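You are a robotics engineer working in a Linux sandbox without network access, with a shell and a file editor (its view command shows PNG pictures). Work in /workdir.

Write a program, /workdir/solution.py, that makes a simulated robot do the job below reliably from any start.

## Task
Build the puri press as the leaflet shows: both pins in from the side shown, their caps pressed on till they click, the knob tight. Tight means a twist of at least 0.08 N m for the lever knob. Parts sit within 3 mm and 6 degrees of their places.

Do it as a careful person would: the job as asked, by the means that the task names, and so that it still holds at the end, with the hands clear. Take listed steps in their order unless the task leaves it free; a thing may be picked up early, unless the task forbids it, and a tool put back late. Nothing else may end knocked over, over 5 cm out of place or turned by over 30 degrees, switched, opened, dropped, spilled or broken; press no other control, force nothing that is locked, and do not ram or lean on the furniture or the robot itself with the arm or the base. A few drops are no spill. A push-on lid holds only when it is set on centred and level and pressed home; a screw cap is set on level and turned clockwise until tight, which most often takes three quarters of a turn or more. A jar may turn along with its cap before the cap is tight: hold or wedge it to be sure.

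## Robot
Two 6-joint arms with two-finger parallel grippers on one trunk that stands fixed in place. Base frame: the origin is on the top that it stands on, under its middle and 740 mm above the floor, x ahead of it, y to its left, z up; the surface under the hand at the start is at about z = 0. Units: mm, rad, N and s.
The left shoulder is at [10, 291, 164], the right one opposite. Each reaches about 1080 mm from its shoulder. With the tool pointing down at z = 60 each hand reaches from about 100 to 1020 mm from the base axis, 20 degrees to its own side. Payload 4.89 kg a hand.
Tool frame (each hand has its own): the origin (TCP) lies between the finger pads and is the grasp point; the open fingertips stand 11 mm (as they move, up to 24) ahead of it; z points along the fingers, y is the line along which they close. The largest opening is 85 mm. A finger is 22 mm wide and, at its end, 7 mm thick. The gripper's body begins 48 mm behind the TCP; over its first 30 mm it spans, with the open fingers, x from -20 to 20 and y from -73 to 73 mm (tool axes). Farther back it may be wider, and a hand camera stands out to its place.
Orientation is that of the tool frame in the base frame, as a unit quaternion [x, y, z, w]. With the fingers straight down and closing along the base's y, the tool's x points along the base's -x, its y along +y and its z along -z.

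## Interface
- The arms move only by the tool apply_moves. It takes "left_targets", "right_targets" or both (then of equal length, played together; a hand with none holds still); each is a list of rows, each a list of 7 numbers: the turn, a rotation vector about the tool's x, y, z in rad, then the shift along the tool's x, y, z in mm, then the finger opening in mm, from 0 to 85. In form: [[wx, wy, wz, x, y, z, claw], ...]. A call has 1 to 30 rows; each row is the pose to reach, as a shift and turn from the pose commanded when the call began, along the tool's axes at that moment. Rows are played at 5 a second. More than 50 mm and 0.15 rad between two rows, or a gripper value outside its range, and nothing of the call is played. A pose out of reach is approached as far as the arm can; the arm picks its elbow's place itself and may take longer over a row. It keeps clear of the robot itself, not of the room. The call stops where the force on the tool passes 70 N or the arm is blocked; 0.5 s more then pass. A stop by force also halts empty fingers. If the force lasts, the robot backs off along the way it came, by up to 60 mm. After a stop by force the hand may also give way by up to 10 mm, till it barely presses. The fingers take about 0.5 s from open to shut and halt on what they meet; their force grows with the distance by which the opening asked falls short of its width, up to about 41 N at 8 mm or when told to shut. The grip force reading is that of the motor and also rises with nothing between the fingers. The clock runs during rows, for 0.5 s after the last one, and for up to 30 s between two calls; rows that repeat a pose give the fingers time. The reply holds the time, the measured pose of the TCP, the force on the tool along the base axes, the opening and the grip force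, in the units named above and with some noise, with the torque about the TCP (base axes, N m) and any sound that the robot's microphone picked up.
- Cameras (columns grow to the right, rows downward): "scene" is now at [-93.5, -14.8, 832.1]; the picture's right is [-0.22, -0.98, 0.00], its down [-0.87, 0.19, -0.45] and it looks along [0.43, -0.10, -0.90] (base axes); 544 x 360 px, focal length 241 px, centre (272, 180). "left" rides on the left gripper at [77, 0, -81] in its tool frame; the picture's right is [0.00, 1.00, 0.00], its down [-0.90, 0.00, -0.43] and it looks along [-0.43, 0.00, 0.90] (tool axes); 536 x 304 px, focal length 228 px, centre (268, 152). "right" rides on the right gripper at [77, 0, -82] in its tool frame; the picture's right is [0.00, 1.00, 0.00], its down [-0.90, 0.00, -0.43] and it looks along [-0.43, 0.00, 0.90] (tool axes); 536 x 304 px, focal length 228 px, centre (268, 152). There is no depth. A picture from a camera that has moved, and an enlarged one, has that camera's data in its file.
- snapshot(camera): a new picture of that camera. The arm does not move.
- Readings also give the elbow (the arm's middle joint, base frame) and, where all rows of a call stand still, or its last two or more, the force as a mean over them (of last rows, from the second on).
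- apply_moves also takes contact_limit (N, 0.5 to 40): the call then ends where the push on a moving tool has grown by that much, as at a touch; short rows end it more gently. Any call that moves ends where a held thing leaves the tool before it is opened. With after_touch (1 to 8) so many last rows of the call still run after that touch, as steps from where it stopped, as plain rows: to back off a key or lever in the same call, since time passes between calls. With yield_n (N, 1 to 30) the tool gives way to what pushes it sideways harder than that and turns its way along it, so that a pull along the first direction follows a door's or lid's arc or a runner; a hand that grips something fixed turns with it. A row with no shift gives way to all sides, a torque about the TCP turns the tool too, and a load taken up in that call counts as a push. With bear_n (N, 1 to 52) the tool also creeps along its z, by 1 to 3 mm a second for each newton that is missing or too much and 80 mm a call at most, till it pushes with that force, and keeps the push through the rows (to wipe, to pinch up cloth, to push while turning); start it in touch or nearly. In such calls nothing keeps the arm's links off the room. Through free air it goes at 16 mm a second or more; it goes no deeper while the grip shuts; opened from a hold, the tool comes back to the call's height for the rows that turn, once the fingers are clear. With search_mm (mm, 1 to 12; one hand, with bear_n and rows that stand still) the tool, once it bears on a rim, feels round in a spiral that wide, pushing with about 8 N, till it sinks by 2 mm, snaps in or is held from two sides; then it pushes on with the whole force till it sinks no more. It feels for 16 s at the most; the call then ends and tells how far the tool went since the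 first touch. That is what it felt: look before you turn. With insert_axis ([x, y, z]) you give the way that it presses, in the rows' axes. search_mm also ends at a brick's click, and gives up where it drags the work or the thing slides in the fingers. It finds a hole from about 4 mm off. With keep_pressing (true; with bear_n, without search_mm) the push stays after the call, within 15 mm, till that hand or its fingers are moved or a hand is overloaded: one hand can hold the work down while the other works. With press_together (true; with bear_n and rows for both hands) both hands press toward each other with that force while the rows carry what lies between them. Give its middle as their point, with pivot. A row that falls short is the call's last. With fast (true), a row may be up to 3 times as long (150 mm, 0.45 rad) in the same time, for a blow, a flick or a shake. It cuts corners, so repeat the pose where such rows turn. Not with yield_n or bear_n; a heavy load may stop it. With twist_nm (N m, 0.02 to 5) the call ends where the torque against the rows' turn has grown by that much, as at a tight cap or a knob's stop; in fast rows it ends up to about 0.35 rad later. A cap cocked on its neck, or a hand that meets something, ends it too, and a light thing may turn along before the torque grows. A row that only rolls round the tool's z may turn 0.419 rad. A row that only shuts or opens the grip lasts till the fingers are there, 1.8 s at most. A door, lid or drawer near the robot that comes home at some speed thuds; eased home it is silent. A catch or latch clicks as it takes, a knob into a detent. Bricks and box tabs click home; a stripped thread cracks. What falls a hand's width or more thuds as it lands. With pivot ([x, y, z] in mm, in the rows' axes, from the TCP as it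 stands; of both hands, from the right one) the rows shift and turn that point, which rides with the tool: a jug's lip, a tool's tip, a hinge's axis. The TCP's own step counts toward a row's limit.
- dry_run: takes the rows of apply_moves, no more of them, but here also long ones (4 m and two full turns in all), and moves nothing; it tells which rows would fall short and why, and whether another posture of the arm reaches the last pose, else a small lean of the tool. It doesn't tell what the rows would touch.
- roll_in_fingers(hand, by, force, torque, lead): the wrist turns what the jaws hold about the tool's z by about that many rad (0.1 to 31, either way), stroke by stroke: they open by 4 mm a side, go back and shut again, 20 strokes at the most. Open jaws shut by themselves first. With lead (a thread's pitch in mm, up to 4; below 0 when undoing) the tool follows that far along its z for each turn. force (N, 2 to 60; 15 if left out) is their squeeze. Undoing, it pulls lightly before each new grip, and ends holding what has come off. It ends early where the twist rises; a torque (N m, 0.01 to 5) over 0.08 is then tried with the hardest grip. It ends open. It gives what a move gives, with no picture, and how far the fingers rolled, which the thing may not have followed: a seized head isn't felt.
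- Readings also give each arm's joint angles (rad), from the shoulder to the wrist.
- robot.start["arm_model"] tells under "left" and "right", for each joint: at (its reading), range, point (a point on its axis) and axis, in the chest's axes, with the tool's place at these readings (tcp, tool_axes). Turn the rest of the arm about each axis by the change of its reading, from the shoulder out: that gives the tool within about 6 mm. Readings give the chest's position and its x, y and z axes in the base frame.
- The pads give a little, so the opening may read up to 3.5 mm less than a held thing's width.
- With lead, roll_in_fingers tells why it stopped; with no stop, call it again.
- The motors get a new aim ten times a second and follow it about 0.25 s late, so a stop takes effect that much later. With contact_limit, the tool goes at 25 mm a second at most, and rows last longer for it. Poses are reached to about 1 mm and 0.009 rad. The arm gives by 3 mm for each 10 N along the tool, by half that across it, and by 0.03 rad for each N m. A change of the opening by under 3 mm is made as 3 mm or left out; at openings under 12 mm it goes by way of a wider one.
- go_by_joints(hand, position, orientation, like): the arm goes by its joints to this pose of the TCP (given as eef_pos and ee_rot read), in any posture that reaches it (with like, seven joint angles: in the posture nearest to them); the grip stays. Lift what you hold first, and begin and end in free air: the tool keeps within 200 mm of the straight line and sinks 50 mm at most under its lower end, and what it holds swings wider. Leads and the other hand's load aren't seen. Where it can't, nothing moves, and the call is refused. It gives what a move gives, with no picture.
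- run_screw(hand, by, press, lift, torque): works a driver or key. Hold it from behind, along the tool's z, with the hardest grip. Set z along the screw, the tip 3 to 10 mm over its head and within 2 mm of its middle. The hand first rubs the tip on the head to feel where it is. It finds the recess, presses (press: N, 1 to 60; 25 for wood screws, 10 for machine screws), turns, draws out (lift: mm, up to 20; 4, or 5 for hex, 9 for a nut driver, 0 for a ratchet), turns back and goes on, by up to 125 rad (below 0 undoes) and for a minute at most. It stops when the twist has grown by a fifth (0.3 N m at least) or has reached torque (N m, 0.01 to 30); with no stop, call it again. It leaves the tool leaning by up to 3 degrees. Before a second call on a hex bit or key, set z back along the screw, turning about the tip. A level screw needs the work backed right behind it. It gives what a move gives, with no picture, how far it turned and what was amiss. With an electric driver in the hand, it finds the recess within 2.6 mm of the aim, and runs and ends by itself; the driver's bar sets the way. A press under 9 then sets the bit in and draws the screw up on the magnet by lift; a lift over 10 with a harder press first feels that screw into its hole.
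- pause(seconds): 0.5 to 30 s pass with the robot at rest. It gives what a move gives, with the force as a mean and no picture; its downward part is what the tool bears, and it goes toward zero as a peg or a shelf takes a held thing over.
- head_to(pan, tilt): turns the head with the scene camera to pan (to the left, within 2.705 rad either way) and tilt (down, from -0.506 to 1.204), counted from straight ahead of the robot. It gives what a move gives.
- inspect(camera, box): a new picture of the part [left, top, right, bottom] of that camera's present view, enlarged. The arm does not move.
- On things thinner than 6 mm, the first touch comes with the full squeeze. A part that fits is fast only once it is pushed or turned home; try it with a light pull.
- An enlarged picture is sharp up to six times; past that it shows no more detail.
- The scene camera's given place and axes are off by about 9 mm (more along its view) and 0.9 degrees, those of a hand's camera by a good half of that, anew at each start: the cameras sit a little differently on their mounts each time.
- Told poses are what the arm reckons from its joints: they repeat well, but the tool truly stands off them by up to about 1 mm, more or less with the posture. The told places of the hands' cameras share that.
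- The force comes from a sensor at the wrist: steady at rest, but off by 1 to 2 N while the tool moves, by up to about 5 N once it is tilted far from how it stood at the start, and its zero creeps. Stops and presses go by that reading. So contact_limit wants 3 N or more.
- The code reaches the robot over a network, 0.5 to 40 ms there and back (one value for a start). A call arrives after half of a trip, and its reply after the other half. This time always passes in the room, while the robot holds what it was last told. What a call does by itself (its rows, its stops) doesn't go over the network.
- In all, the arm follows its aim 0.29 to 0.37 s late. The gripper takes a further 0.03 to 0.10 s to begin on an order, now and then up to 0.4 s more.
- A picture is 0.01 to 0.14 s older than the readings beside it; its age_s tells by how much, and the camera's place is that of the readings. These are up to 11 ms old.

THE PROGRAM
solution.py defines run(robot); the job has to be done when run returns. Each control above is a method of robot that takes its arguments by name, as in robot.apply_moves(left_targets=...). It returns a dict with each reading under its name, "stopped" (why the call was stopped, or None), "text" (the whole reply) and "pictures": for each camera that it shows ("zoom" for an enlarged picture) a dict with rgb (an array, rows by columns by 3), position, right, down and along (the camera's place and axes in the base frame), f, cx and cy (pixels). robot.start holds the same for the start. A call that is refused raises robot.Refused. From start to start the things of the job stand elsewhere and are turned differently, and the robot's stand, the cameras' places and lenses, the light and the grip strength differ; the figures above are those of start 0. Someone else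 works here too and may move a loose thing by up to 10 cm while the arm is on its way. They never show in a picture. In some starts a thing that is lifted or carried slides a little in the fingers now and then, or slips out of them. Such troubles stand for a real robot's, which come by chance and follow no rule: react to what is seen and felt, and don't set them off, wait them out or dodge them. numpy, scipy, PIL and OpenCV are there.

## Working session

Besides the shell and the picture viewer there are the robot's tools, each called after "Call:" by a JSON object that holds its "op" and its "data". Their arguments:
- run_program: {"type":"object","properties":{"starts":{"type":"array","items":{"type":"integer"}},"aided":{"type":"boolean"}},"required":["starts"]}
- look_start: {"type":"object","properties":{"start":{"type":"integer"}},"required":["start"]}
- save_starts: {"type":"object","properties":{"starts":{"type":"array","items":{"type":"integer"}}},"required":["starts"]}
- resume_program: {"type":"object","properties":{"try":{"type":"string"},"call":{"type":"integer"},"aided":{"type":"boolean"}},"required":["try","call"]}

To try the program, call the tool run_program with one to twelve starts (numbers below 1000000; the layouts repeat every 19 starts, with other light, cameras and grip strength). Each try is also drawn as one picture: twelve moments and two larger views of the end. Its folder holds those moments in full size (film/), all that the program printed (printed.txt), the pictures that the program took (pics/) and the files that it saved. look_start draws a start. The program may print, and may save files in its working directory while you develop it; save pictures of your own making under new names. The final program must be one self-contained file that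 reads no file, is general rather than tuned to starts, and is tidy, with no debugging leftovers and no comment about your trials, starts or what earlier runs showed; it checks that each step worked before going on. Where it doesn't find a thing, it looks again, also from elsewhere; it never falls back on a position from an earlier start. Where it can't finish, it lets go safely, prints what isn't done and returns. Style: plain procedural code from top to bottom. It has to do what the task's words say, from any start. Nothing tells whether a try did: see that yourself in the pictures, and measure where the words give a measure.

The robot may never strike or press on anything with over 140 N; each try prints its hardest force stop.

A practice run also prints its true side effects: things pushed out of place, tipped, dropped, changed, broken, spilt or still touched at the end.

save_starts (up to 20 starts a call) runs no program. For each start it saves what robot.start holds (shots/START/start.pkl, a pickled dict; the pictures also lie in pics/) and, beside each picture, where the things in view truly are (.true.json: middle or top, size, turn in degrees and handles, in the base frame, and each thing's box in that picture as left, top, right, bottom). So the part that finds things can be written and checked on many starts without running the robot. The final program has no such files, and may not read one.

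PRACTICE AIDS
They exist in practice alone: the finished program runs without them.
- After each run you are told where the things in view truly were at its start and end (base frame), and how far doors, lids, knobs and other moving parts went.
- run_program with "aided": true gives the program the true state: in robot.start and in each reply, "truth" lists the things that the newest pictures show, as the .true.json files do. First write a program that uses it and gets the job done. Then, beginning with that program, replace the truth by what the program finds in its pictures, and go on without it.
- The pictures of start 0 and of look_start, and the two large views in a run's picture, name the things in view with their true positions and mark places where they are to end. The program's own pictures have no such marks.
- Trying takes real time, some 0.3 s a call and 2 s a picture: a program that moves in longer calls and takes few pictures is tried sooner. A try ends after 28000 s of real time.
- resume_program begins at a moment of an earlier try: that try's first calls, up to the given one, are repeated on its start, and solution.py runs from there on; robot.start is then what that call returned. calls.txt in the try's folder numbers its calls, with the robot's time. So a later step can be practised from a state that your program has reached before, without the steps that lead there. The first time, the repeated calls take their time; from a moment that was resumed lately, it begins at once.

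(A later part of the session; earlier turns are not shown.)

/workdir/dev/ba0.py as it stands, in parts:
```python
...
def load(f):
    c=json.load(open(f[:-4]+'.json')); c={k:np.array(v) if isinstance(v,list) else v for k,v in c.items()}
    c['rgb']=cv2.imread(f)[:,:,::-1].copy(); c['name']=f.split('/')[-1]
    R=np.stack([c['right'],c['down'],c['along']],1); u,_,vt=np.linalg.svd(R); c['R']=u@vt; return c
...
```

View /workdir/pics/m.png

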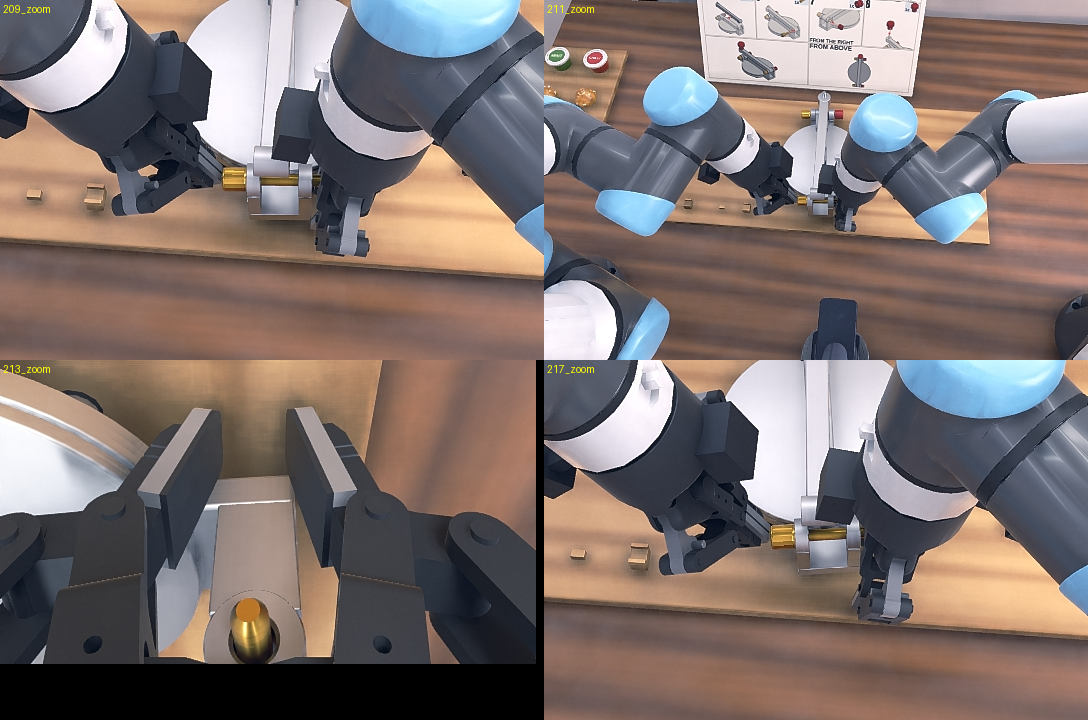

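```bash
cd /workdir; ls; ls dev runs; cat dev/base1.py; cat solution.py | tail -80
```

```text
dev
pics
runs
shots
solution.py
start0
dev:
ba0.py
base0.py
base1.py
g1.pkl
g2.pkl
geo.py
meas.py
meas2.py
meas3.py
mont.py

runs:
002_start0
003_start0
004_start13
005_start0
005_start109
005_start1241
005_start131
005_start153
005_start175
005_start197
005_start21
005_start219
005_start43
005_start65
005_start87
006_start12
007_start12
008_start12
009_start12
import numpy as np, cv2, pickle
from scipy.spatial.transform import Rotation as Rot
EX,EY,EZ=np.eye(3)
S={}
def turn(w): return Rot.from_rotvec(w).as_matrix()
def frame(p=(0,0,0),R=np.eye(3)):
    T=np.eye(4); T[:3,:3]=R; T[:3,3]=p; return T
inv=np.linalg.inv
DOWN=np.diag([-1.,1,-1])
def rz(a): return turn(EZ*a)
def ry(a): return turn(EY*a)
def rx(a): return turn(EX*a)
def log(*a):
    with open('log.txt','a') as f: print(*a,file=f)
def tool(h): return frame(S['r'][h+'_eef_pos'],Rot.from_quat(S['r'][h+'_ee_rot']).as_matrix())
def rep(h,tag=''):
    r=S['r']; extra={k:v for k,v in r.items() if not k.startswith(('left_','right_','chest','head','clock','text','pictures','truth','stopped','left joints','right joints'))}
    log(tag,h[0],r[h+'_eef_pos'],'F',r[h+'_contact_force'],'M',r[h+'_torque'],'op',r[h+'_opening'],r[h+'_grasp_force'],r['stopped'] or '',extra or '')
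def go(h,p,R,op,step=30,astep=.12,tag=None,**kw):
    for it in range(5):
        T=tool(h); d=T[:3,:3].T@(np.array(p,float)-T[:3,3]); w=Rot.from_matrix(T[:3,:3].T@R).as_rotvec()
        n=int(max(1,np.ceil(np.linalg.norm(d)/step),np.ceil(np.linalg.norm(w)/astep)))
        rows=[[float(x) for x in list(w*i/n)+list(d*i/n)+[op]] for i in range(1,n+1)][:29]
        S['r']=S['robot'].apply_moves(**{h+'_targets':rows+[rows[-1]]},**kw)
        if n<=29 or S['r']['stopped']: break
    if tag is not None or S['r']['stopped']: rep(h,tag)
def grip(h,op,tag='grip'):
    S['r']=S['robot'].apply_moves(**{h+'_targets':[[0,0,0,0,0,0,op]]*4}); rep(h,tag)
def proj(c,P):
    d=np.array(P)-c['position']; z=d@c['along']
    return np.stack([c['cx']+c['f']*(d@c['right'])/z,c['cy']+c['f']*(d@c['down'])/z],-1)
def zoom(h,P,k):
    c=S['robot'].snapshot(camera=h)['pictures'][h]
    u,v=proj(c,P); w,hh=c['cx']/k,c['cy']/k
    u=np.clip(u,w,2*c['cx']-w); v=np.clip(v,hh,2*c['cy']-hh)
    r=S['robot'].inspect(camera=h,box=[float(u-w),float(v-hh),float(u+w),float(v+hh)])
    log('  truth',[(t['name'][-5:],t['centre'],t['yaw'],t['tilt']) for t in r.get('truth',[]) if t['name'][:3] in('pre','hin','pin','lev')])
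L=rz(-np.pi/2)@DOWN; RR=rz(np.pi/2)@DOWN
TIP=24.
def tcp(G,R,d): return np.array(G,float)-(TIP-d)*R[:,2]
import numpy as np, cv2, pickle
from scipy.spatial.transform import Rotation as Rot
EX,EY,EZ=np.eye(3)
S={}
def turn(w): return Rot.from_rotvec(w).as_matrix()
def frame(p=(0,0,0),R=np.eye(3)):
    T=np.eye(4); T[:3,:3]=R; T[:3,3]=p; return T
inv=np.linalg.inv
DOWN=np.diag([-1.,1,-1])
def rz(a): return turn(EZ*a)
def ry(a): return turn(EY*a)
def rx(a): return turn(EX*a)
def log(*a):
    with open('log.txt','a') as f: print(*a,file=f)
def tool(h): return frame(S['r'][h+'_eef_pos'],Rot.from_quat(S['r'][h+'_ee_rot']).as_matrix())
def rep(h,tag=''):
    r=S['r']; extra={k:v for k,v in r.items() if not k.startswith(('left_','right_','chest','head','clock','text','pictures','truth','stopped','left joints','right joints'))}
    log(tag,h[0],r[h+'_eef_pos'],'F',r[h+'_contact_force'],'M',r[h+'_torque'],'op',r[h+'_opening'],r[h+'_grasp_force'],r['stopped'] or '',extra or '')
def go(h,p,R,op,step=30,astep=.12,tag=None,**kw):
    for it in range(5):
        T=tool(h); d=T[:3,:3].T@(np.array(p,float)-T[:3,3]); w=Rot.from_matrix(T[:3,:3].T@R).as_rotvec()
        n=int(max(1,np.ceil(np.linalg.norm(d)/step),np.ceil(np.linalg.norm(w)/astep)))
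        rows=[[float(x) for x in list(w*i/n)+list(d*i/n)+[op]] for i in range(1,n+1)][:29]
        S['r']=S['robot'].apply_moves(**{h+'_targets':rows+[rows[-1]]},**kw)
        if n<=29 or S['r']['stopped']: break
    if tag is not None or S['r']['stopped']: rep(h,tag)
def grip(h,op,tag='grip'):
    S['r']=S['robot'].apply_moves(**{h+'_targets':[[0,0,0,0,0,0,op]]*4}); rep(h,tag)
def proj(c,P):
    d=np.array(P)-c['position']; z=d@c['along']
    return np.stack([c['cx']+c['f']*(d@c['right'])/z,c['cy']+c['f']*(d@c['down'])/z],-1)
def zoom(h,P,k):
    c=S['robot'].snapshot(camera=h)['pictures'][h]
    u,v=proj(c,P); w,hh=c['cx']/k,c['cy']/k
    u=np.clip(u,w,2*c['cx']-w); v=np.clip(v,hh,2*c['cy']-hh)
    r=S['robot'].inspect(camera=h,box=[float(u-w),float(v-hh),float(u+w),float(v+hh)])
    log('  truth',[(t['name'][-5:],t['centre'],t['yaw'],t['tilt']) for t in r.get('truth',[]) if t['name'][:3] in('pre','hin','pin','lev')])
L=rz(-np.pi/2)@DOWN; RR=rz(np.pi/2)@DOWN
TIP=24.
def tcp(G,R,d): return np.array(G,float)-(TIP-d)*R[:,2]
def run(robot):
    S['r']=robot.start; S['robot']=robot; b=np.array([333,50,12.]); rep('right'); rep('left')
    zoom('scene',b+[-93,0,70],5); zoom('scene',b+[-93,0,150],2); zoom('right',b+[-93,-30,54],2)
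    S['r']=robot.pause(seconds=2); rep('right'); rep('left')
    grip('right',50); rep('left'); zoom('scene',b+[-93,0,70],5)
```

```bash
cd /workdir; cat dev/geo.py; cat dev/meas3.py; cat dev/ba0.py | head -40; cat dev/mont.py; nproc; free -g
```

```text
import numpy as np, cv2
from scipy.spatial.transform import Rotation as Rot
EX,EY,EZ=np.eye(3)
def unit(v):
    v=np.asarray(v,float); return v/(np.linalg.norm(v,axis=-1,keepdims=True)+1e-12)
def turn(w): return Rot.from_rotvec(w).as_matrix()
def frame(p=(0,0,0),R=np.eye(3)):
    T=np.eye(4); T[:3,:3]=R; T[:3,3]=p; return T
def at(T,P): return np.asarray(P,float)@T[:3,:3].T+T[:3,3]
inv=np.linalg.inv
def across(u):
    a=unit(np.cross(u,EZ if abs(u[2])<0.9 else EX)); return a,np.cross(u,a)
def circle(c,u,r,n):
    a,b=across(u); t=(np.arange(n)+0.5)*2*np.pi/n
    e=np.outer(np.cos(t),a)+np.outer(np.sin(t),b)
    return c+r*e,np.cross(u,e),e
def rod(a,b,ra,rb=None,soft=0.5,n=None):
    a,b=np.array(a,float),np.array(b,float); u=unit(b-a); rb=ra if rb is None else rb
    a,b,ra,rb=a+soft*u,b-soft*u,ra-soft,rb-soft
    L=np.linalg.norm(b-a); k=(rb-ra)/L; rows=[]
    for c,r,s in((a,ra,-1),(b,rb,1)):
        P,T,e=circle(c,u,r,n or (120 if r>40 else 40))
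        rows.append(np.stack([P,T,np.tile(s*u,(len(P),1)),unit(e-k*u)],1))
    return dict(a=a,u=u,L=L,r=ra,k=k,soft=soft,edges=np.concatenate(rows))
def box(lo,hi,soft=0.6):
    lo,hi=np.array(lo,float)+soft,np.array(hi,float)-soft; c,h=(lo+hi)/2,(hi-lo)/2; rows=[]; E=np.eye(3)
    for i in range(3):
        j,k=(i+1)%3,(i+2)%3; n=5 if h[i]<7 else 10 if h[i]<30 else 30
        for sj in(-1,1):
            for sk in(-1,1):
                for t in (np.arange(n)+0.5)/n*2-1:
                    rows.append([c+t*h[i]*E[i]+sj*h[j]*E[j]+sk*h[k]*E[k],E[i],sj*E[j],sk*E[k]])
    return dict(c=c,h=h,soft=soft,edges=np.array(rows))
def ring(c,u,r):
    u=np.array(u,float); P,T,e=circle(np.array(c,float),u,r,28); N=np.tile(u,(len(P),1))
    return dict(soft=0,edges=np.stack([P,T,N,N],1))
def gap(model,P):
    best=np.full(P.shape[:-1],1e3)
    for s in model:
        if 'h' in s: q=np.abs(P-s['c'])-s['h']
        elif 'L' in s:
            d=P-s['a']; t=d@s['u']; rho=np.sqrt(np.maximum((d*d).sum(-1)-t*t,0))
            q=np.stack([np.abs(t-s['L']/2)-s['L']/2,rho-s['r']-s['k']*np.clip(t,0,s['L'])],-1)
        else: continue
        best=np.minimum(best,np.linalg.norm(np.maximum(q,0),axis=-1)+np.minimum(q.max(-1),0)-s['soft'])
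    return best
def contours(model,eye):
    """points, tangents, outward normals, kind (1 outline, 0 crease, -1 hidden)"""
    out=[]
    for s in model:
        P,T,N1,N2=s['edges'].transpose(1,0,2); v=unit(eye-P)
        f1,f2=(N1*v).sum(1),(N2*v).sum(1)
        n=unit(np.cross(T,v)); n*=np.where(((N1+N2)*n).sum(1)<0,-1,1)[:,None]
        sil=f1*f2<0; crease=(f1>0.0)&(f2>0.0)&(s['soft']<1.1)
        Q=P+s['soft']*np.where(sil[:,None],n,unit(N1+N2))
        out.append((Q,T,n,np.where(sil,1,np.where(crease,0,-1))))
        if 'L' in s:
            d=eye-s['a']; h=d@s['u']; e0=d-h*s['u']; rho=np.linalg.norm(e0); e0/=rho; c=(s['r']+s['soft']+s['k']*h)/rho
            m=5 if s['L']<11 else 10 if s['L']<30 else 20
            t=(np.arange(m)+0.5)/m*s['L']; ok=abs(c)<0.98; c=np.clip(c,-1,1)
            for side in(-1,1):
                e=c*e0+side*np.sqrt(1-c*c)*np.cross(s['u'],e0); n=unit(e-s['k']*s['u'])
                Q=s['a']+np.outer(t,s['u'])+np.outer(s['r']+s['k']*t,e)+s['soft']*n
                out.append((Q,np.tile(unit(s['u']+s['k']*e),(m,1)),np.tile(n,(m,1)),np.full(m,1 if ok else -1)))
    return [np.concatenate(x) for x in zip(*out)]
def hidden(model,P,eye,reach=150):
    v=unit(eye-P); t=np.full(len(P),0.0); hit=np.zeros(len(P),bool); live=np.arange(len(P))
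    for _ in range(40):
        g=gap(model,P[live]+t[live,None]*v[live]); hit[live[g<-0.15]]=True
        t[live]+=np.maximum(g,0)+0.8+0.03*t[live]; live=live[(g>=-0.15)&(t[live]<reach)]
        if not len(live): break
    return hit
def project(c,P):
    q=(np.asarray(P,float)-c['T'][:3,3])@c['T'][:3,:3]
    return q[...,:2]/q[...,2:]*c['f']+[c['cx'],c['cy']]
def slope(c,P,m):
    q=(P-c['T'][:3,3])@c['T'][:3,:3]
    g=np.c_[m,-(m*q[:,:2]).sum(1)/q[:,2]]*c['f']/q[:,2:]
    return g@c['T'][:3,:3].T
def img_normal(c,P,T,n):
    uv=project(c,P); t=unit(project(c,P+0.1*T)-uv); m=np.stack([-t[:,1],t[:,0]],1)
    return uv,m*np.where(((project(c,P+0.1*n)-uv)*m).sum(1)<0,-1,1)[:,None]
def profiles(c,uv,m,span):
    d=np.arange(-2*int(span)-2,2*int(span)+3)*0.5; t=np.stack([-m[:,1],m[:,0]],1); acc=0
    for s in(-1.5,0,1.5):
        X=(uv[:,None]+s*t[:,None]+d[:,None]*m[:,None]-0.5).astype(np.float32)
        acc=acc+cv2.remap(c['img'],X[...,0],X[...,1],cv2.INTER_CUBIC,borderMode=cv2.BORDER_REPLICATE)/3
    return d[1:-1],acc[:,2:]-acc[:,:-2]
def features(rgb):
    x=cv2.GaussianBlur(rgb.astype(np.float32),(0,0),0.6)
    return x
from meas2 import *
G,cam,Ts=pickle.load(open('dev/g1.pkl','rb'))
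for k in B: B[k][1]=Ts[k]
G.update(hz1=32,hz2=54,hx=93,ex=93,ez=12,pl=54,ptl=4,ptr=2,pr=3.8,pth=5,nz0=5,nz1=17,bz1=20,bzb=20,bz0=10,rh=26,rw=8,ss=4,st=20,pt=6,lh=8,sh=8)
B['pin1'][1]=frame([237,212,26],rz(-90)); B['pin2'][1]=frame([237,108,26],rz(-90))
cs=loadall('runs/003_start0'); D={c['name'][:3]:c for c in cs}
G,cam=solve(cs,B,G,cam,[(1.,2),(1.,1),(1,0),(1,0),(.7,0),(.7,0),(.5,0),(.5,0),(.5,0)],list(G),fixed=['base'])
pickle.dump((G,cam,{k:v[1] for k,v in B.items()}),open('dev/g2.pkl','wb'))
sheet([draw(D[k],B,G,1) for k in ['020','022','025','027','009','011','019','052','051']],3)
import numpy as np, cv2, json, glob, sys, itertools, pickle
from scipy.spatial.transform import Rotation as Rot
from scipy.optimize import least_squares
def load(f):
    c=json.load(open(f[:-4]+'.json')); c={k:np.array(v) if isinstance(v,list) else v for k,v in c.items()}
    c['rgb']=cv2.imread(f)[:,:,::-1].copy(); c['name']=f.split('/')[-1]
    R=np.stack([c['right'],c['down'],c['along']],1); u,_,vt=np.linalg.svd(R); c['R']=u@vt; return c
if __name__=='__main__':
  for hand in ['left','right']:
    cs=[load(f) for f in sorted(glob.glob(f'runs/003_start0/pics/*_{hand}.png'))]
    u=[]
    for c in cs:
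        if not u or np.linalg.norm(c['position']-u[-1]['position'])>3: u.append(c)
    cs=u; print([c['name'] for c in cs]); 
    for c in cs: print(c['position'],c['along'])
import sys,glob
from PIL import Image,ImageDraw
def mont(files,out,cols=3,sc=1.0):
    ims=[Image.open(f).convert('RGB') for f in files]
    w=int(max(i.width for i in ims)*sc); h=int(max(i.height for i in ims)*sc)
    W=Image.new('RGB',(w*cols,h*((len(ims)+cols-1)//cols)))
    for i,(x,f) in enumerate(zip(ims,files)):
        if sc!=1: x=x.resize((int(x.width*sc),int(x.height*sc)),Image.LANCZOS)
        ImageDraw.Draw(x).text((3,3),f.split('/')[-1][:-4],fill=(255,255,0))
        W.paste(x,(w*(i%cols),h*(i//cols)))
    W.save(out)
if __name__=='__main__':
    import os
    mont(sys.argv[2:],'/workdir/pics/m.png',int(sys.argv[1]),float(os.environ.get('SC',1)))
2
               total        used        free      shared  buff/cache   available
Mem:               3           0           3           0           0           3
Swap:              0           0           0
```

```bash
cd /workdir; cat dev/meas.py; cat dev/meas2.py; cat shots/0/pics/*scene*.true.json 2>/dev/null | head -150; ls shots/0 shots/0/pics
```

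```text
import sys; sys.path.insert(0,'/workdir/dev')
from geo import *
from ba0 import load
import glob,pickle,os
def base(g):
    m=[rod([0,0,g['bz0']],[0,0,g['bz1']],75,soft=0.6),box([-g['bx'],-g['yo'],g['bz0']],[g['bx'],g['yo'],g['bzb']])]
    for x,z in((g['hx'],g['hz1']),(-g['hx'],g['hz2'])):
        for s in(-1,1):
            m+=[rod([x,s*g['yi'],z],[x,s*g['yo'],z],g['lr']),
                box([x-g['pw'],min(s*g['yi'],s*g['yo']),g['bzb']-2],[x+g['pw'],max(s*g['yi'],s*g['yo']),z-g['pt']]),
                ring([x,s*g['yo'],z],[0,s,0],g['hr']),ring([x,s*g['yi'],z],[0,-s,0],g['hr'])]
    return m
def plate(g):
    return [rod([0,0,0],[0,0,g['pth']],75,soft=0.6),box([g['r0'],-g['rw'],1],[g['r1'],g['rw'],g['rh']]),
      box([g['n0'],-g['nw'],g['nz0']],[g['ex']-4,g['nw'],g['nz1']]),rod([g['ex'],-g['ew'],g['ez']],[g['ex'],g['ew'],g['ez']],g['er']),
      ring([g['ex'],g['ew'],g['ez']],[0,1,0],g['ehr']),ring([g['ex'],-g['ew'],g['ez']],[0,-1,0],g['ehr'])]
def lever(g):
    return [rod([0,-g['ew'],0],[0,g['ew'],0],g['er']),ring([0,g['ew'],0],[0,1,0],g['ehr']),ring([0,-g['ew'],0],[0,-1,0],g['ehr']),
      box([4,-g['lw'],-g['lh']],[g['sx'],g['lw'],g['lh']]),rod([g['sx'],0,-g['sh']],[g['sx'],0,g['sh']],g['sr']),rod([g['sx'],0,0],[g['sx'],0,g['st']],g['ss'],soft=0.9)]
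def pin(g):
    return [rod([-g['ph'],0,0],[0,0,0],8,soft=1.0),rod([-2,0,0],[g['pl']-g['ptl'],0,0],g['pr'],soft=0),rod([g['pl']-g['ptl'],0,0],[g['pl'],0,0],g['pr'],g['ptr'],soft=0)]
def cap(g): return [rod([-g['cl'],0,0],[0,0,0],g['cr'],soft=1.2)]
def knob(g): return [rod([0,0,0],[0,0,20],g['kr'],soft=1.0),rod([0,0,g['kz']],[0,0,g['kt']],g['kR'],soft=g['ks'])]
G=dict(bz0=8,bz1=20,bx=104,bzb=18,yo=21,yi=13,hx=92,hz1=34,hz2=53,lr=12,pw=12,pt=7,hr=5.3,
 pth=6,r0=-70,r1=52,rw=8,rh=26,n0=50,nw=11,nz0=6,nz1=20,ex=92,ew=12,ez=14,er=11,ehr=5.3,
 lw=7,lh=7,sx=205,sh=7.5,sr=11,st=19,ss=4,ph=16,pl=54,ptl=4,pr=4,ptr=2,cl=16,cr=9,kr=9,kz=14,kt=32,kR=16,ks=4)
def rz(d): return turn(EZ*np.radians(d))
B=dict(base=[base,frame([332,-50,12])],plate=[plate,frame([377,148,12],rz(172))],lever=[lever,frame([240.5,-205,29])],
 pin1=[pin,frame([235.5,212,26],rz(-85))],pin2=[pin,frame([235.5,108,26],rz(-85))],
 cap1=[cap,frame([249,-275,28],rz(90))],cap2=[cap,frame([309,-275,28],rz(90))],knob=[knob,frame([361,-325,12])])
def loadall(run):
    cs=[]
    for f in sorted(glob.glob(run+'/pics/*.png'))[3:]:
        c=load(f); c['T0']=frame(c['position'],c['R']); c['T']=c['T0']; c['img']=features(c['rgb'])
        if 'zoom' in f: c['hand']=cs[-1]['hand']
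        else: c['hand']=f.split('_')[-1][:-4]
        if 'zoom' not in f and any(np.linalg.norm(o['position']-c['position'])<2 for o in cs): continue
        cs.append(c)
    return cs
def draw(c,B,G,sc=2):
    im=cv2.resize(c['rgb'],None,fx=sc,fy=sc,interpolation=cv2.INTER_CUBIC)
    for k,(fn,T) in B.items():
        m=fn(G); eye=at(inv(T),c['T'][:3,3]); P,Tn,n,kind=contours(m,eye); ok=kind>=0; ok[ok]=~hidden(m,P[ok]+0.3*n[ok]*kind[ok,None],eye)
        W=at(T,P[ok]); fr=(W-c['T'][:3,3])@c['T'][:3,2]>20
        for p,kk in zip(project(c,W[fr]),kind[ok][fr]):
            if abs(p).max()<2000: cv2.circle(im,(int(p[0]*sc*16-8),int(p[1]*sc*16-8)),20,(0,255,0) if kk else (255,0,255),-1,cv2.LINE_AA,4)
    return im
def sheet(ims,cols,out='/workdir/pics/m.png'):
    while len(ims)%cols: ims.append(ims[0]*0)
    cv2.imwrite(out,np.vstack([np.hstack(ims[i:i+cols]) for i in range(0,len(ims),cols)])[:,:,::-1])
if __name__=='__main__':
    cs=loadall('runs/003_start0'); D={c['name'][:3]:c for c in cs}
    sheet([draw(D[k],B,G,1) for k in ['013','014','016','020','022','025','006','011','031','052','054','045']],3)
from meas import *
import meas
from scipy.ndimage import maximum_filter1d
G=dict(G); G.update(pR=71,ex=92,hx=92)
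def plate2(g):
    m=plate(g); m[0]=rod([0,0,0],[0,0,g['pth']],g['pR'],soft=0.6); return m
B['plate'][0]=plate2; B['pin1'][1]=frame([237,212,26],rz(-90)); B['pin2'][1]=frame([237,108,26],rz(-90))
def tw(T,x): return frame(T[:3,3]+x[:3],turn(x[3:]/100)@T[:3,:3])
def match(c,m,T,span,shift):
    eye=at(inv(T),c['T'][:3,3]); P,Tn,n,kind=contours(m,eye); W=at(T,P); ok=(kind>=0)&((W-c['T'][:3,3])@c['T'][:3,2]>30)
    uv,mm=img_normal(c,W,Tn@T[:3,:3].T,n@T[:3,:3].T); ok&=(uv>4).all(1)&(uv<[532,300]).all(1)
    idx=np.flatnonzero(ok)
    if len(idx)<15: return
    idx=idx[~hidden(m,P[idx]+0.3*n[idx]*kind[idx,None],eye)]
    dark=cv2.dilate((c['rgb'].max(2)<62).astype(np.uint8),np.ones((9,9)))
    idx=idx[dark[uv[idx,1].astype(int),uv[idx,0].astype(int)]==0]
    if len(idx)<15: return
    uv,mm=uv[idx],mm[idx]; d,g=profiles(c,uv,mm,span+shift*1.5+1); s=np.linalg.norm(g,axis=2); e=s/(s+15)
    off=np.zeros(len(idx))
    if shift:
        ee=maximum_filter1d(e,int(span)*2+1,axis=1)+e*0.5
        H=np.stack(np.meshgrid(*[np.arange(-shift,shift+.1,1)]*2),-1).reshape(-1,2)
        k=np.rint((H@mm.T-d[0])*2).astype(int); off=mm@H[ee[np.arange(len(idx)),k].sum(1).argmax()]
    pk=(s>=np.roll(s,1,1))&(s>=np.roll(s,-1,1)); pk[:,0]=pk[:,-1]=False
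    sc=pk*e*np.exp(-0.5*((d-off[:,None])/span)**2)*(abs(d-off[:,None])<=span); k=np.clip(sc.argmax(1),1,len(d)-2); r=np.arange(len(idx))
    a,b,cc=s[r,k-1],s[r,k],s[r,k+1]; dd=d[k]+0.25*(a-cc)/np.minimum(a-2*b+cc,-1e-6)
    good=(sc[r,k]>0.2)
    return idx[good],(uv+dd[:,None]*mm)[good],mm[good],np.where(kind[idx][good]==1,1,0.5)
def solve(cs,B,G,cam,sched,keys,fixed=()):
  G0=dict(G); B0={k:v[1].copy() for k,v in B.items()}
  views=sorted({(c['hand'],)+tuple(np.round(c['position']/5)) for c in cs})
  vi=[]; cen=[]
  for c in cs:
      j=[i for i,p in enumerate(cen) if np.linalg.norm(p-c['position'])<3]
      if not j: cen.append(c['position']); j=[len(cen)-1]
      vi.append(j[0])
  names=list(B); nb=len(names); N=12+6*nb+len(keys)+3*len(cen); x=np.zeros(N); x[:12]=cam
  sig=np.r_[[6,6,6,1,1,1]*2,sum([[.05,.05,.05,.01,.01,.01] if k in fixed else [3,3,.05,.01,.01,3] if k in('plate','knob') else [2,2,1,.01,.01,1] for k in names],[]),[2]*len(keys),[.5]*3*len(cen)]
  def state(x):
      g=dict(G0); g.update({k:G0[k]+x[12+6*nb+i] for i,k in enumerate(keys)})
      return g,{k:tw(B0[k],x[12+6*i:18+6*i]) for i,k in enumerate(names)}
  def camT(x,i):
      c=cs[i]; o=0 if c['hand']=='left' else 6; T=c['T0']@frame(x[o:o+3],turn(x[o+3:o+6]/100)); j=12+6*nb+len(keys)+3*vi[i]; T[:3,3]+=x[j:j+3]; return T
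  for span,shift in sched:
      g,Ts=state(x); M={k:B[k][0](g) for k in names}; Js=[];rs=[];ws=[]
      Mk={k:{} for k in names}
      for j,key in enumerate(keys):
          g2=dict(g); g2[key]+=0.01
          for k in names:
              m2=B[k][0](g2)
              if any(a['edges'].shape!=b['edges'].shape or abs(a['edges']-b['edges']).max()>1e-9 for a,b in zip(m2,M[k])): Mk[k][j]=m2
      for i,c in enumerate(cs):
          c['T']=camT(x,i)
          for bi,k in enumerate(names):
              T=Ts[k]; ppm=c['f']/np.linalg.norm(T[:3,3]-c['T'][:3,3])
              r=match(c,M[k],T,max(span*ppm,1.5),int(min(shift*ppm,45)))
              if r is None or len(r[0])<10: continue
              idx,tg,mm,w=r; eye=at(inv(T),c['T'][:3,3]); P=contours(M[k],eye)[0]; W=at(T,P[idx]); gg=slope(c,W,mm)
              J=np.zeros((len(idx),N)); o=0 if c['hand']=='left' else 6; R=c['T'][:3,:3]
              J[:,o:o+3]=-gg@R; J[:,o+3:o+6]=-np.cross(W-c['T'][:3,3],gg)@R/100
              J[:,12+6*bi:15+6*bi]=gg; J[:,15+6*bi:18+6*bi]=np.cross(W-T[:3,3],gg)/100
              for j,m2 in Mk[k].items():
                  P2=contours(m2,eye)[0]
                  if P2.shape==P.shape: J[:,12+6*nb+j]=np.clip(((at(T,P2[idx])-W)*gg).sum(1)/0.01,-3*ppm,3*ppm)
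              j=12+6*nb+len(keys)+3*vi[i]; J[:,j:j+3]=-gg
              s=max(0.4,0.12*ppm); Js.append(J/s); rs.append(((tg-project(c,W))*mm).sum(1)/s); ws.append(w)
      J,r,w=np.vstack(Js),np.concatenate(rs),np.concatenate(ws); dx=np.zeros(N)
      for it in range(8):
          ww=w/(1+((r-J@dx)/(max(1.,span*4)*(1 if it>2 else 5)))**2)/4
          A=J.T@(J*ww[:,None])+np.diag(1/sig**2); dx=np.linalg.solve(A,J.T@(ww*r)-x/sig**2)
      x+=dx; print(span,shift,len(r),np.median(abs(r-J@dx)).round(2),x[:12].round(2))
  g,Ts=state(x)
  for i,c in enumerate(cs): c['T']=camT(x,i)
  for k in names: B[k][1]=Ts[k]; print(k,Ts[k][:3,3].round(2),np.degrees(Rot.from_matrix(Ts[k][:3,:3]).as_rotvec()).round(2))
  sd=np.sqrt(np.diag(inv(A)))
  print(' '.join(f'{k}={g[k]:.2f}({sd[12+6*nb+i]:.2f})' for i,k in enumerate(keys))); print(x[12+6*nb+len(keys):].reshape(-1,3).round(2).tolist())
  return g,x[:12]
if __name__=='__main__':
    cs=loadall('runs/003_start0'); D={c['name'][:3]:c for c in cs}
    B['plate'][1]=frame([377,150,12],rz(172))
    G,cam=solve(cs,B,G,np.zeros(12),[(1.5,9),(1.5,4),(1.5,3),(1.5,0),(1.2,0),(1,0),(1,0),(.7,0),(.7,0),(.5,0),(.5,0)],list(G),fixed=['base'])
    pickle.dump((G,cam,{k:v[1] for k,v in B.items()}),open('dev/g1.pkl','wb'))
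    sheet([draw(D[k],B,G,1) for k in ['013','014','016','020','022','025','006','011','034','052','054','045']],3)
{"time_s": 0.0, "things": [{"name": "press plate", "centre": [375.0, 150.0, 25.0], "size": [150.0, 178.0, 26.0], "yaw": 82.0, "tilt": 0, "foot_top_z": [12.0, 38.0], "box": [186, 157, 224, 197]}, {"name": "press lever", "centre": [343.0, -205.0, 33.0], "size": [24.0, 227.0, 30.0], "yaw": -90.0, "tilt": 0, "foot_top_z": [18.0, 48.0], "box": [286, 141, 306, 191]}, {"name": "hinge pin", "centre": [237.0, 193.0, 26.0], "size": [16.0, 16.0, 70.0], "yaw": -85.0, "tilt": 90, "foot_top_z": [18.0, 34.0], "box": [185, 208, 206, 215]}, {"name": "hinge pin", "centre": [237.0, 89.0, 26.0], "size": [16.0, 16.0, 70.0], "yaw": -85.0, "tilt": 90, "foot_top_z": [18.0, 34.0], "box": [215, 202, 234, 209]}, {"name": "lever knob", "centre": [361.0, -325.0, 28.0], "size": [32.0, 32.0, 32.0], "yaw": 124.0, "tilt": 0, "foot_top_z": [12.0, 44.0], "box": [319, 150, 328, 160]}, {"name": "puri press leaflet", "centre": [599.0, -74.0, 133.0], "size": [420.0, 193.0, 265.0], "yaw": -90.0, "tilt": 0, "foot_top_z": [0.0, 265.0], "box": [184, 56, 303, 151]}, {"name": "press base", "centre": [332.0, -50.0, 45.0], "size": [150.0, 208.0, 65.0], "yaw": -90.0, "tilt": 0, "foot_top_z": [12.0, 77.0], "box": [238, 149, 277, 201]}, {"name": "small bamboo board", "centre": [340.0, -50.0, 13.0], "size": [600.0, 270.0, 26.0], "yaw": -90.0, "tilt": 0, "foot_top_z": [0.0, 26.0], "box": [178, 135, 340, 224]}]}shots/0:
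pics
start.pkl

shots/0/pics:
000_left.json
000_left.png
000_left.true.json
000_right.json
000_right.png
000_right.true.json
000_scene.json
000_scene.png
000_scene.true.json
```

View /workdir/start0/pics/000_scene.png

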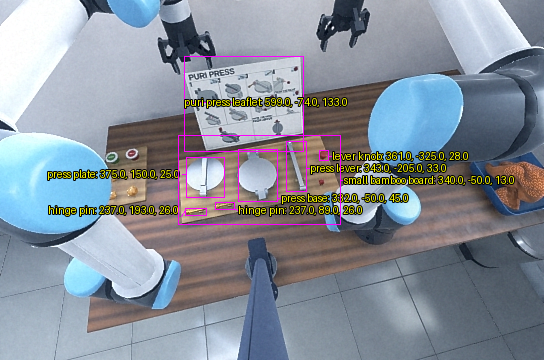

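```bash
cd /workdir; ls runs/003_start0/pics/*.png | wc -l; python3 dev/mont.py 3 $(for k in 003 004 005 006 009 011 013 016 020 022 025 031; do ls runs/003_start0/pics/${k}_*.png; done); python3 - <<'E'
import pickle
G,cam,Ts=pickle.load(open('/workdir/dev/g2.pkl','rb'))
print({k:round(v,2) for k,v in G.items()}); print(cam.round(2))
for k,T in Ts.items(): print(k,T[:3,3].round(1))
E
```

```text
41
{'bz0': np.float64(10.37), 'bz1': np.float64(19.98), 'bx': np.float64(104.01), 'bzb': np.float64(19.85), 'yo': np.float64(21.43), 'yi': np.float64(12.62), 'hx': np.float64(93.25), 'hz1': np.float64(31.01), 'hz2': np.float64(54.4), 'lr': np.float64(11.07), 'pw': np.float64(10.47), 'pt': np.float64(5.82), 'hr': np.float64(5.53), 'pth': np.float64(4.99), 'r0': np.float64(-58.01), 'r1': np.float64(61.62), 'rw': np.float64(8.56), 'rh': np.float64(25.59), 'n0': np.float64(58.88), 'nw': np.float64(11.37), 'nz0': np.float64(5.05), 'nz1': np.float64(17.78), 'ex': np.float64(93.35), 'ew': np.float64(11.57), 'ez': np.float64(10.93), 'er': np.float64(9.94), 'ehr': np.float64(5.57), 'lw': np.float64(8.02), 'lh': np.float64(7.39), 'sx': np.float64(205.49), 'sh': np.float64(7.84), 'sr': np.float64(11.91), 'st': np.float64(19.91), 'ss': np.float64(3.88), 'ph': np.float64(16.11), 'pl': np.float64(54.47), 'ptl': np.float64(2.55), 'pr': np.float64(3.87), 'ptr': np.float64(2.19), 'cl': np.float64(16.06), 'cr': np.float64(8.89), 'kr': np.float64(9.93), 'kz': np.float64(15.27), 'kt': np.float64(32.03), 'kR': np.float64(15.93), 'ks': np.float64(4.51), 'pR': np.float64(74.97)}
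[ 2.49  6.71 -3.67 -0.    0.66 -0.52  1.24  0.81  0.21 -0.25  0.54  0.03]
base [332.1 -50.   12. ]
plate [389.1 148.5  12. ]
lever [ 238.9 -205.3   28.2]
pin1 [236.6 212.4  26. ]
pin2 [236.7 108.1  26. ]
cap1 [ 249.4 -275.2   28.4]
cap2 [ 309.5 -275.2   28.4]
knob [ 361.3 -325.6   12. ]ls: cannot access 'runs/003_start0/pics/003_*.png': No such file or directory
ls: cannot access 'runs/003_start0/pics/004_*.png': No such file or directory
```

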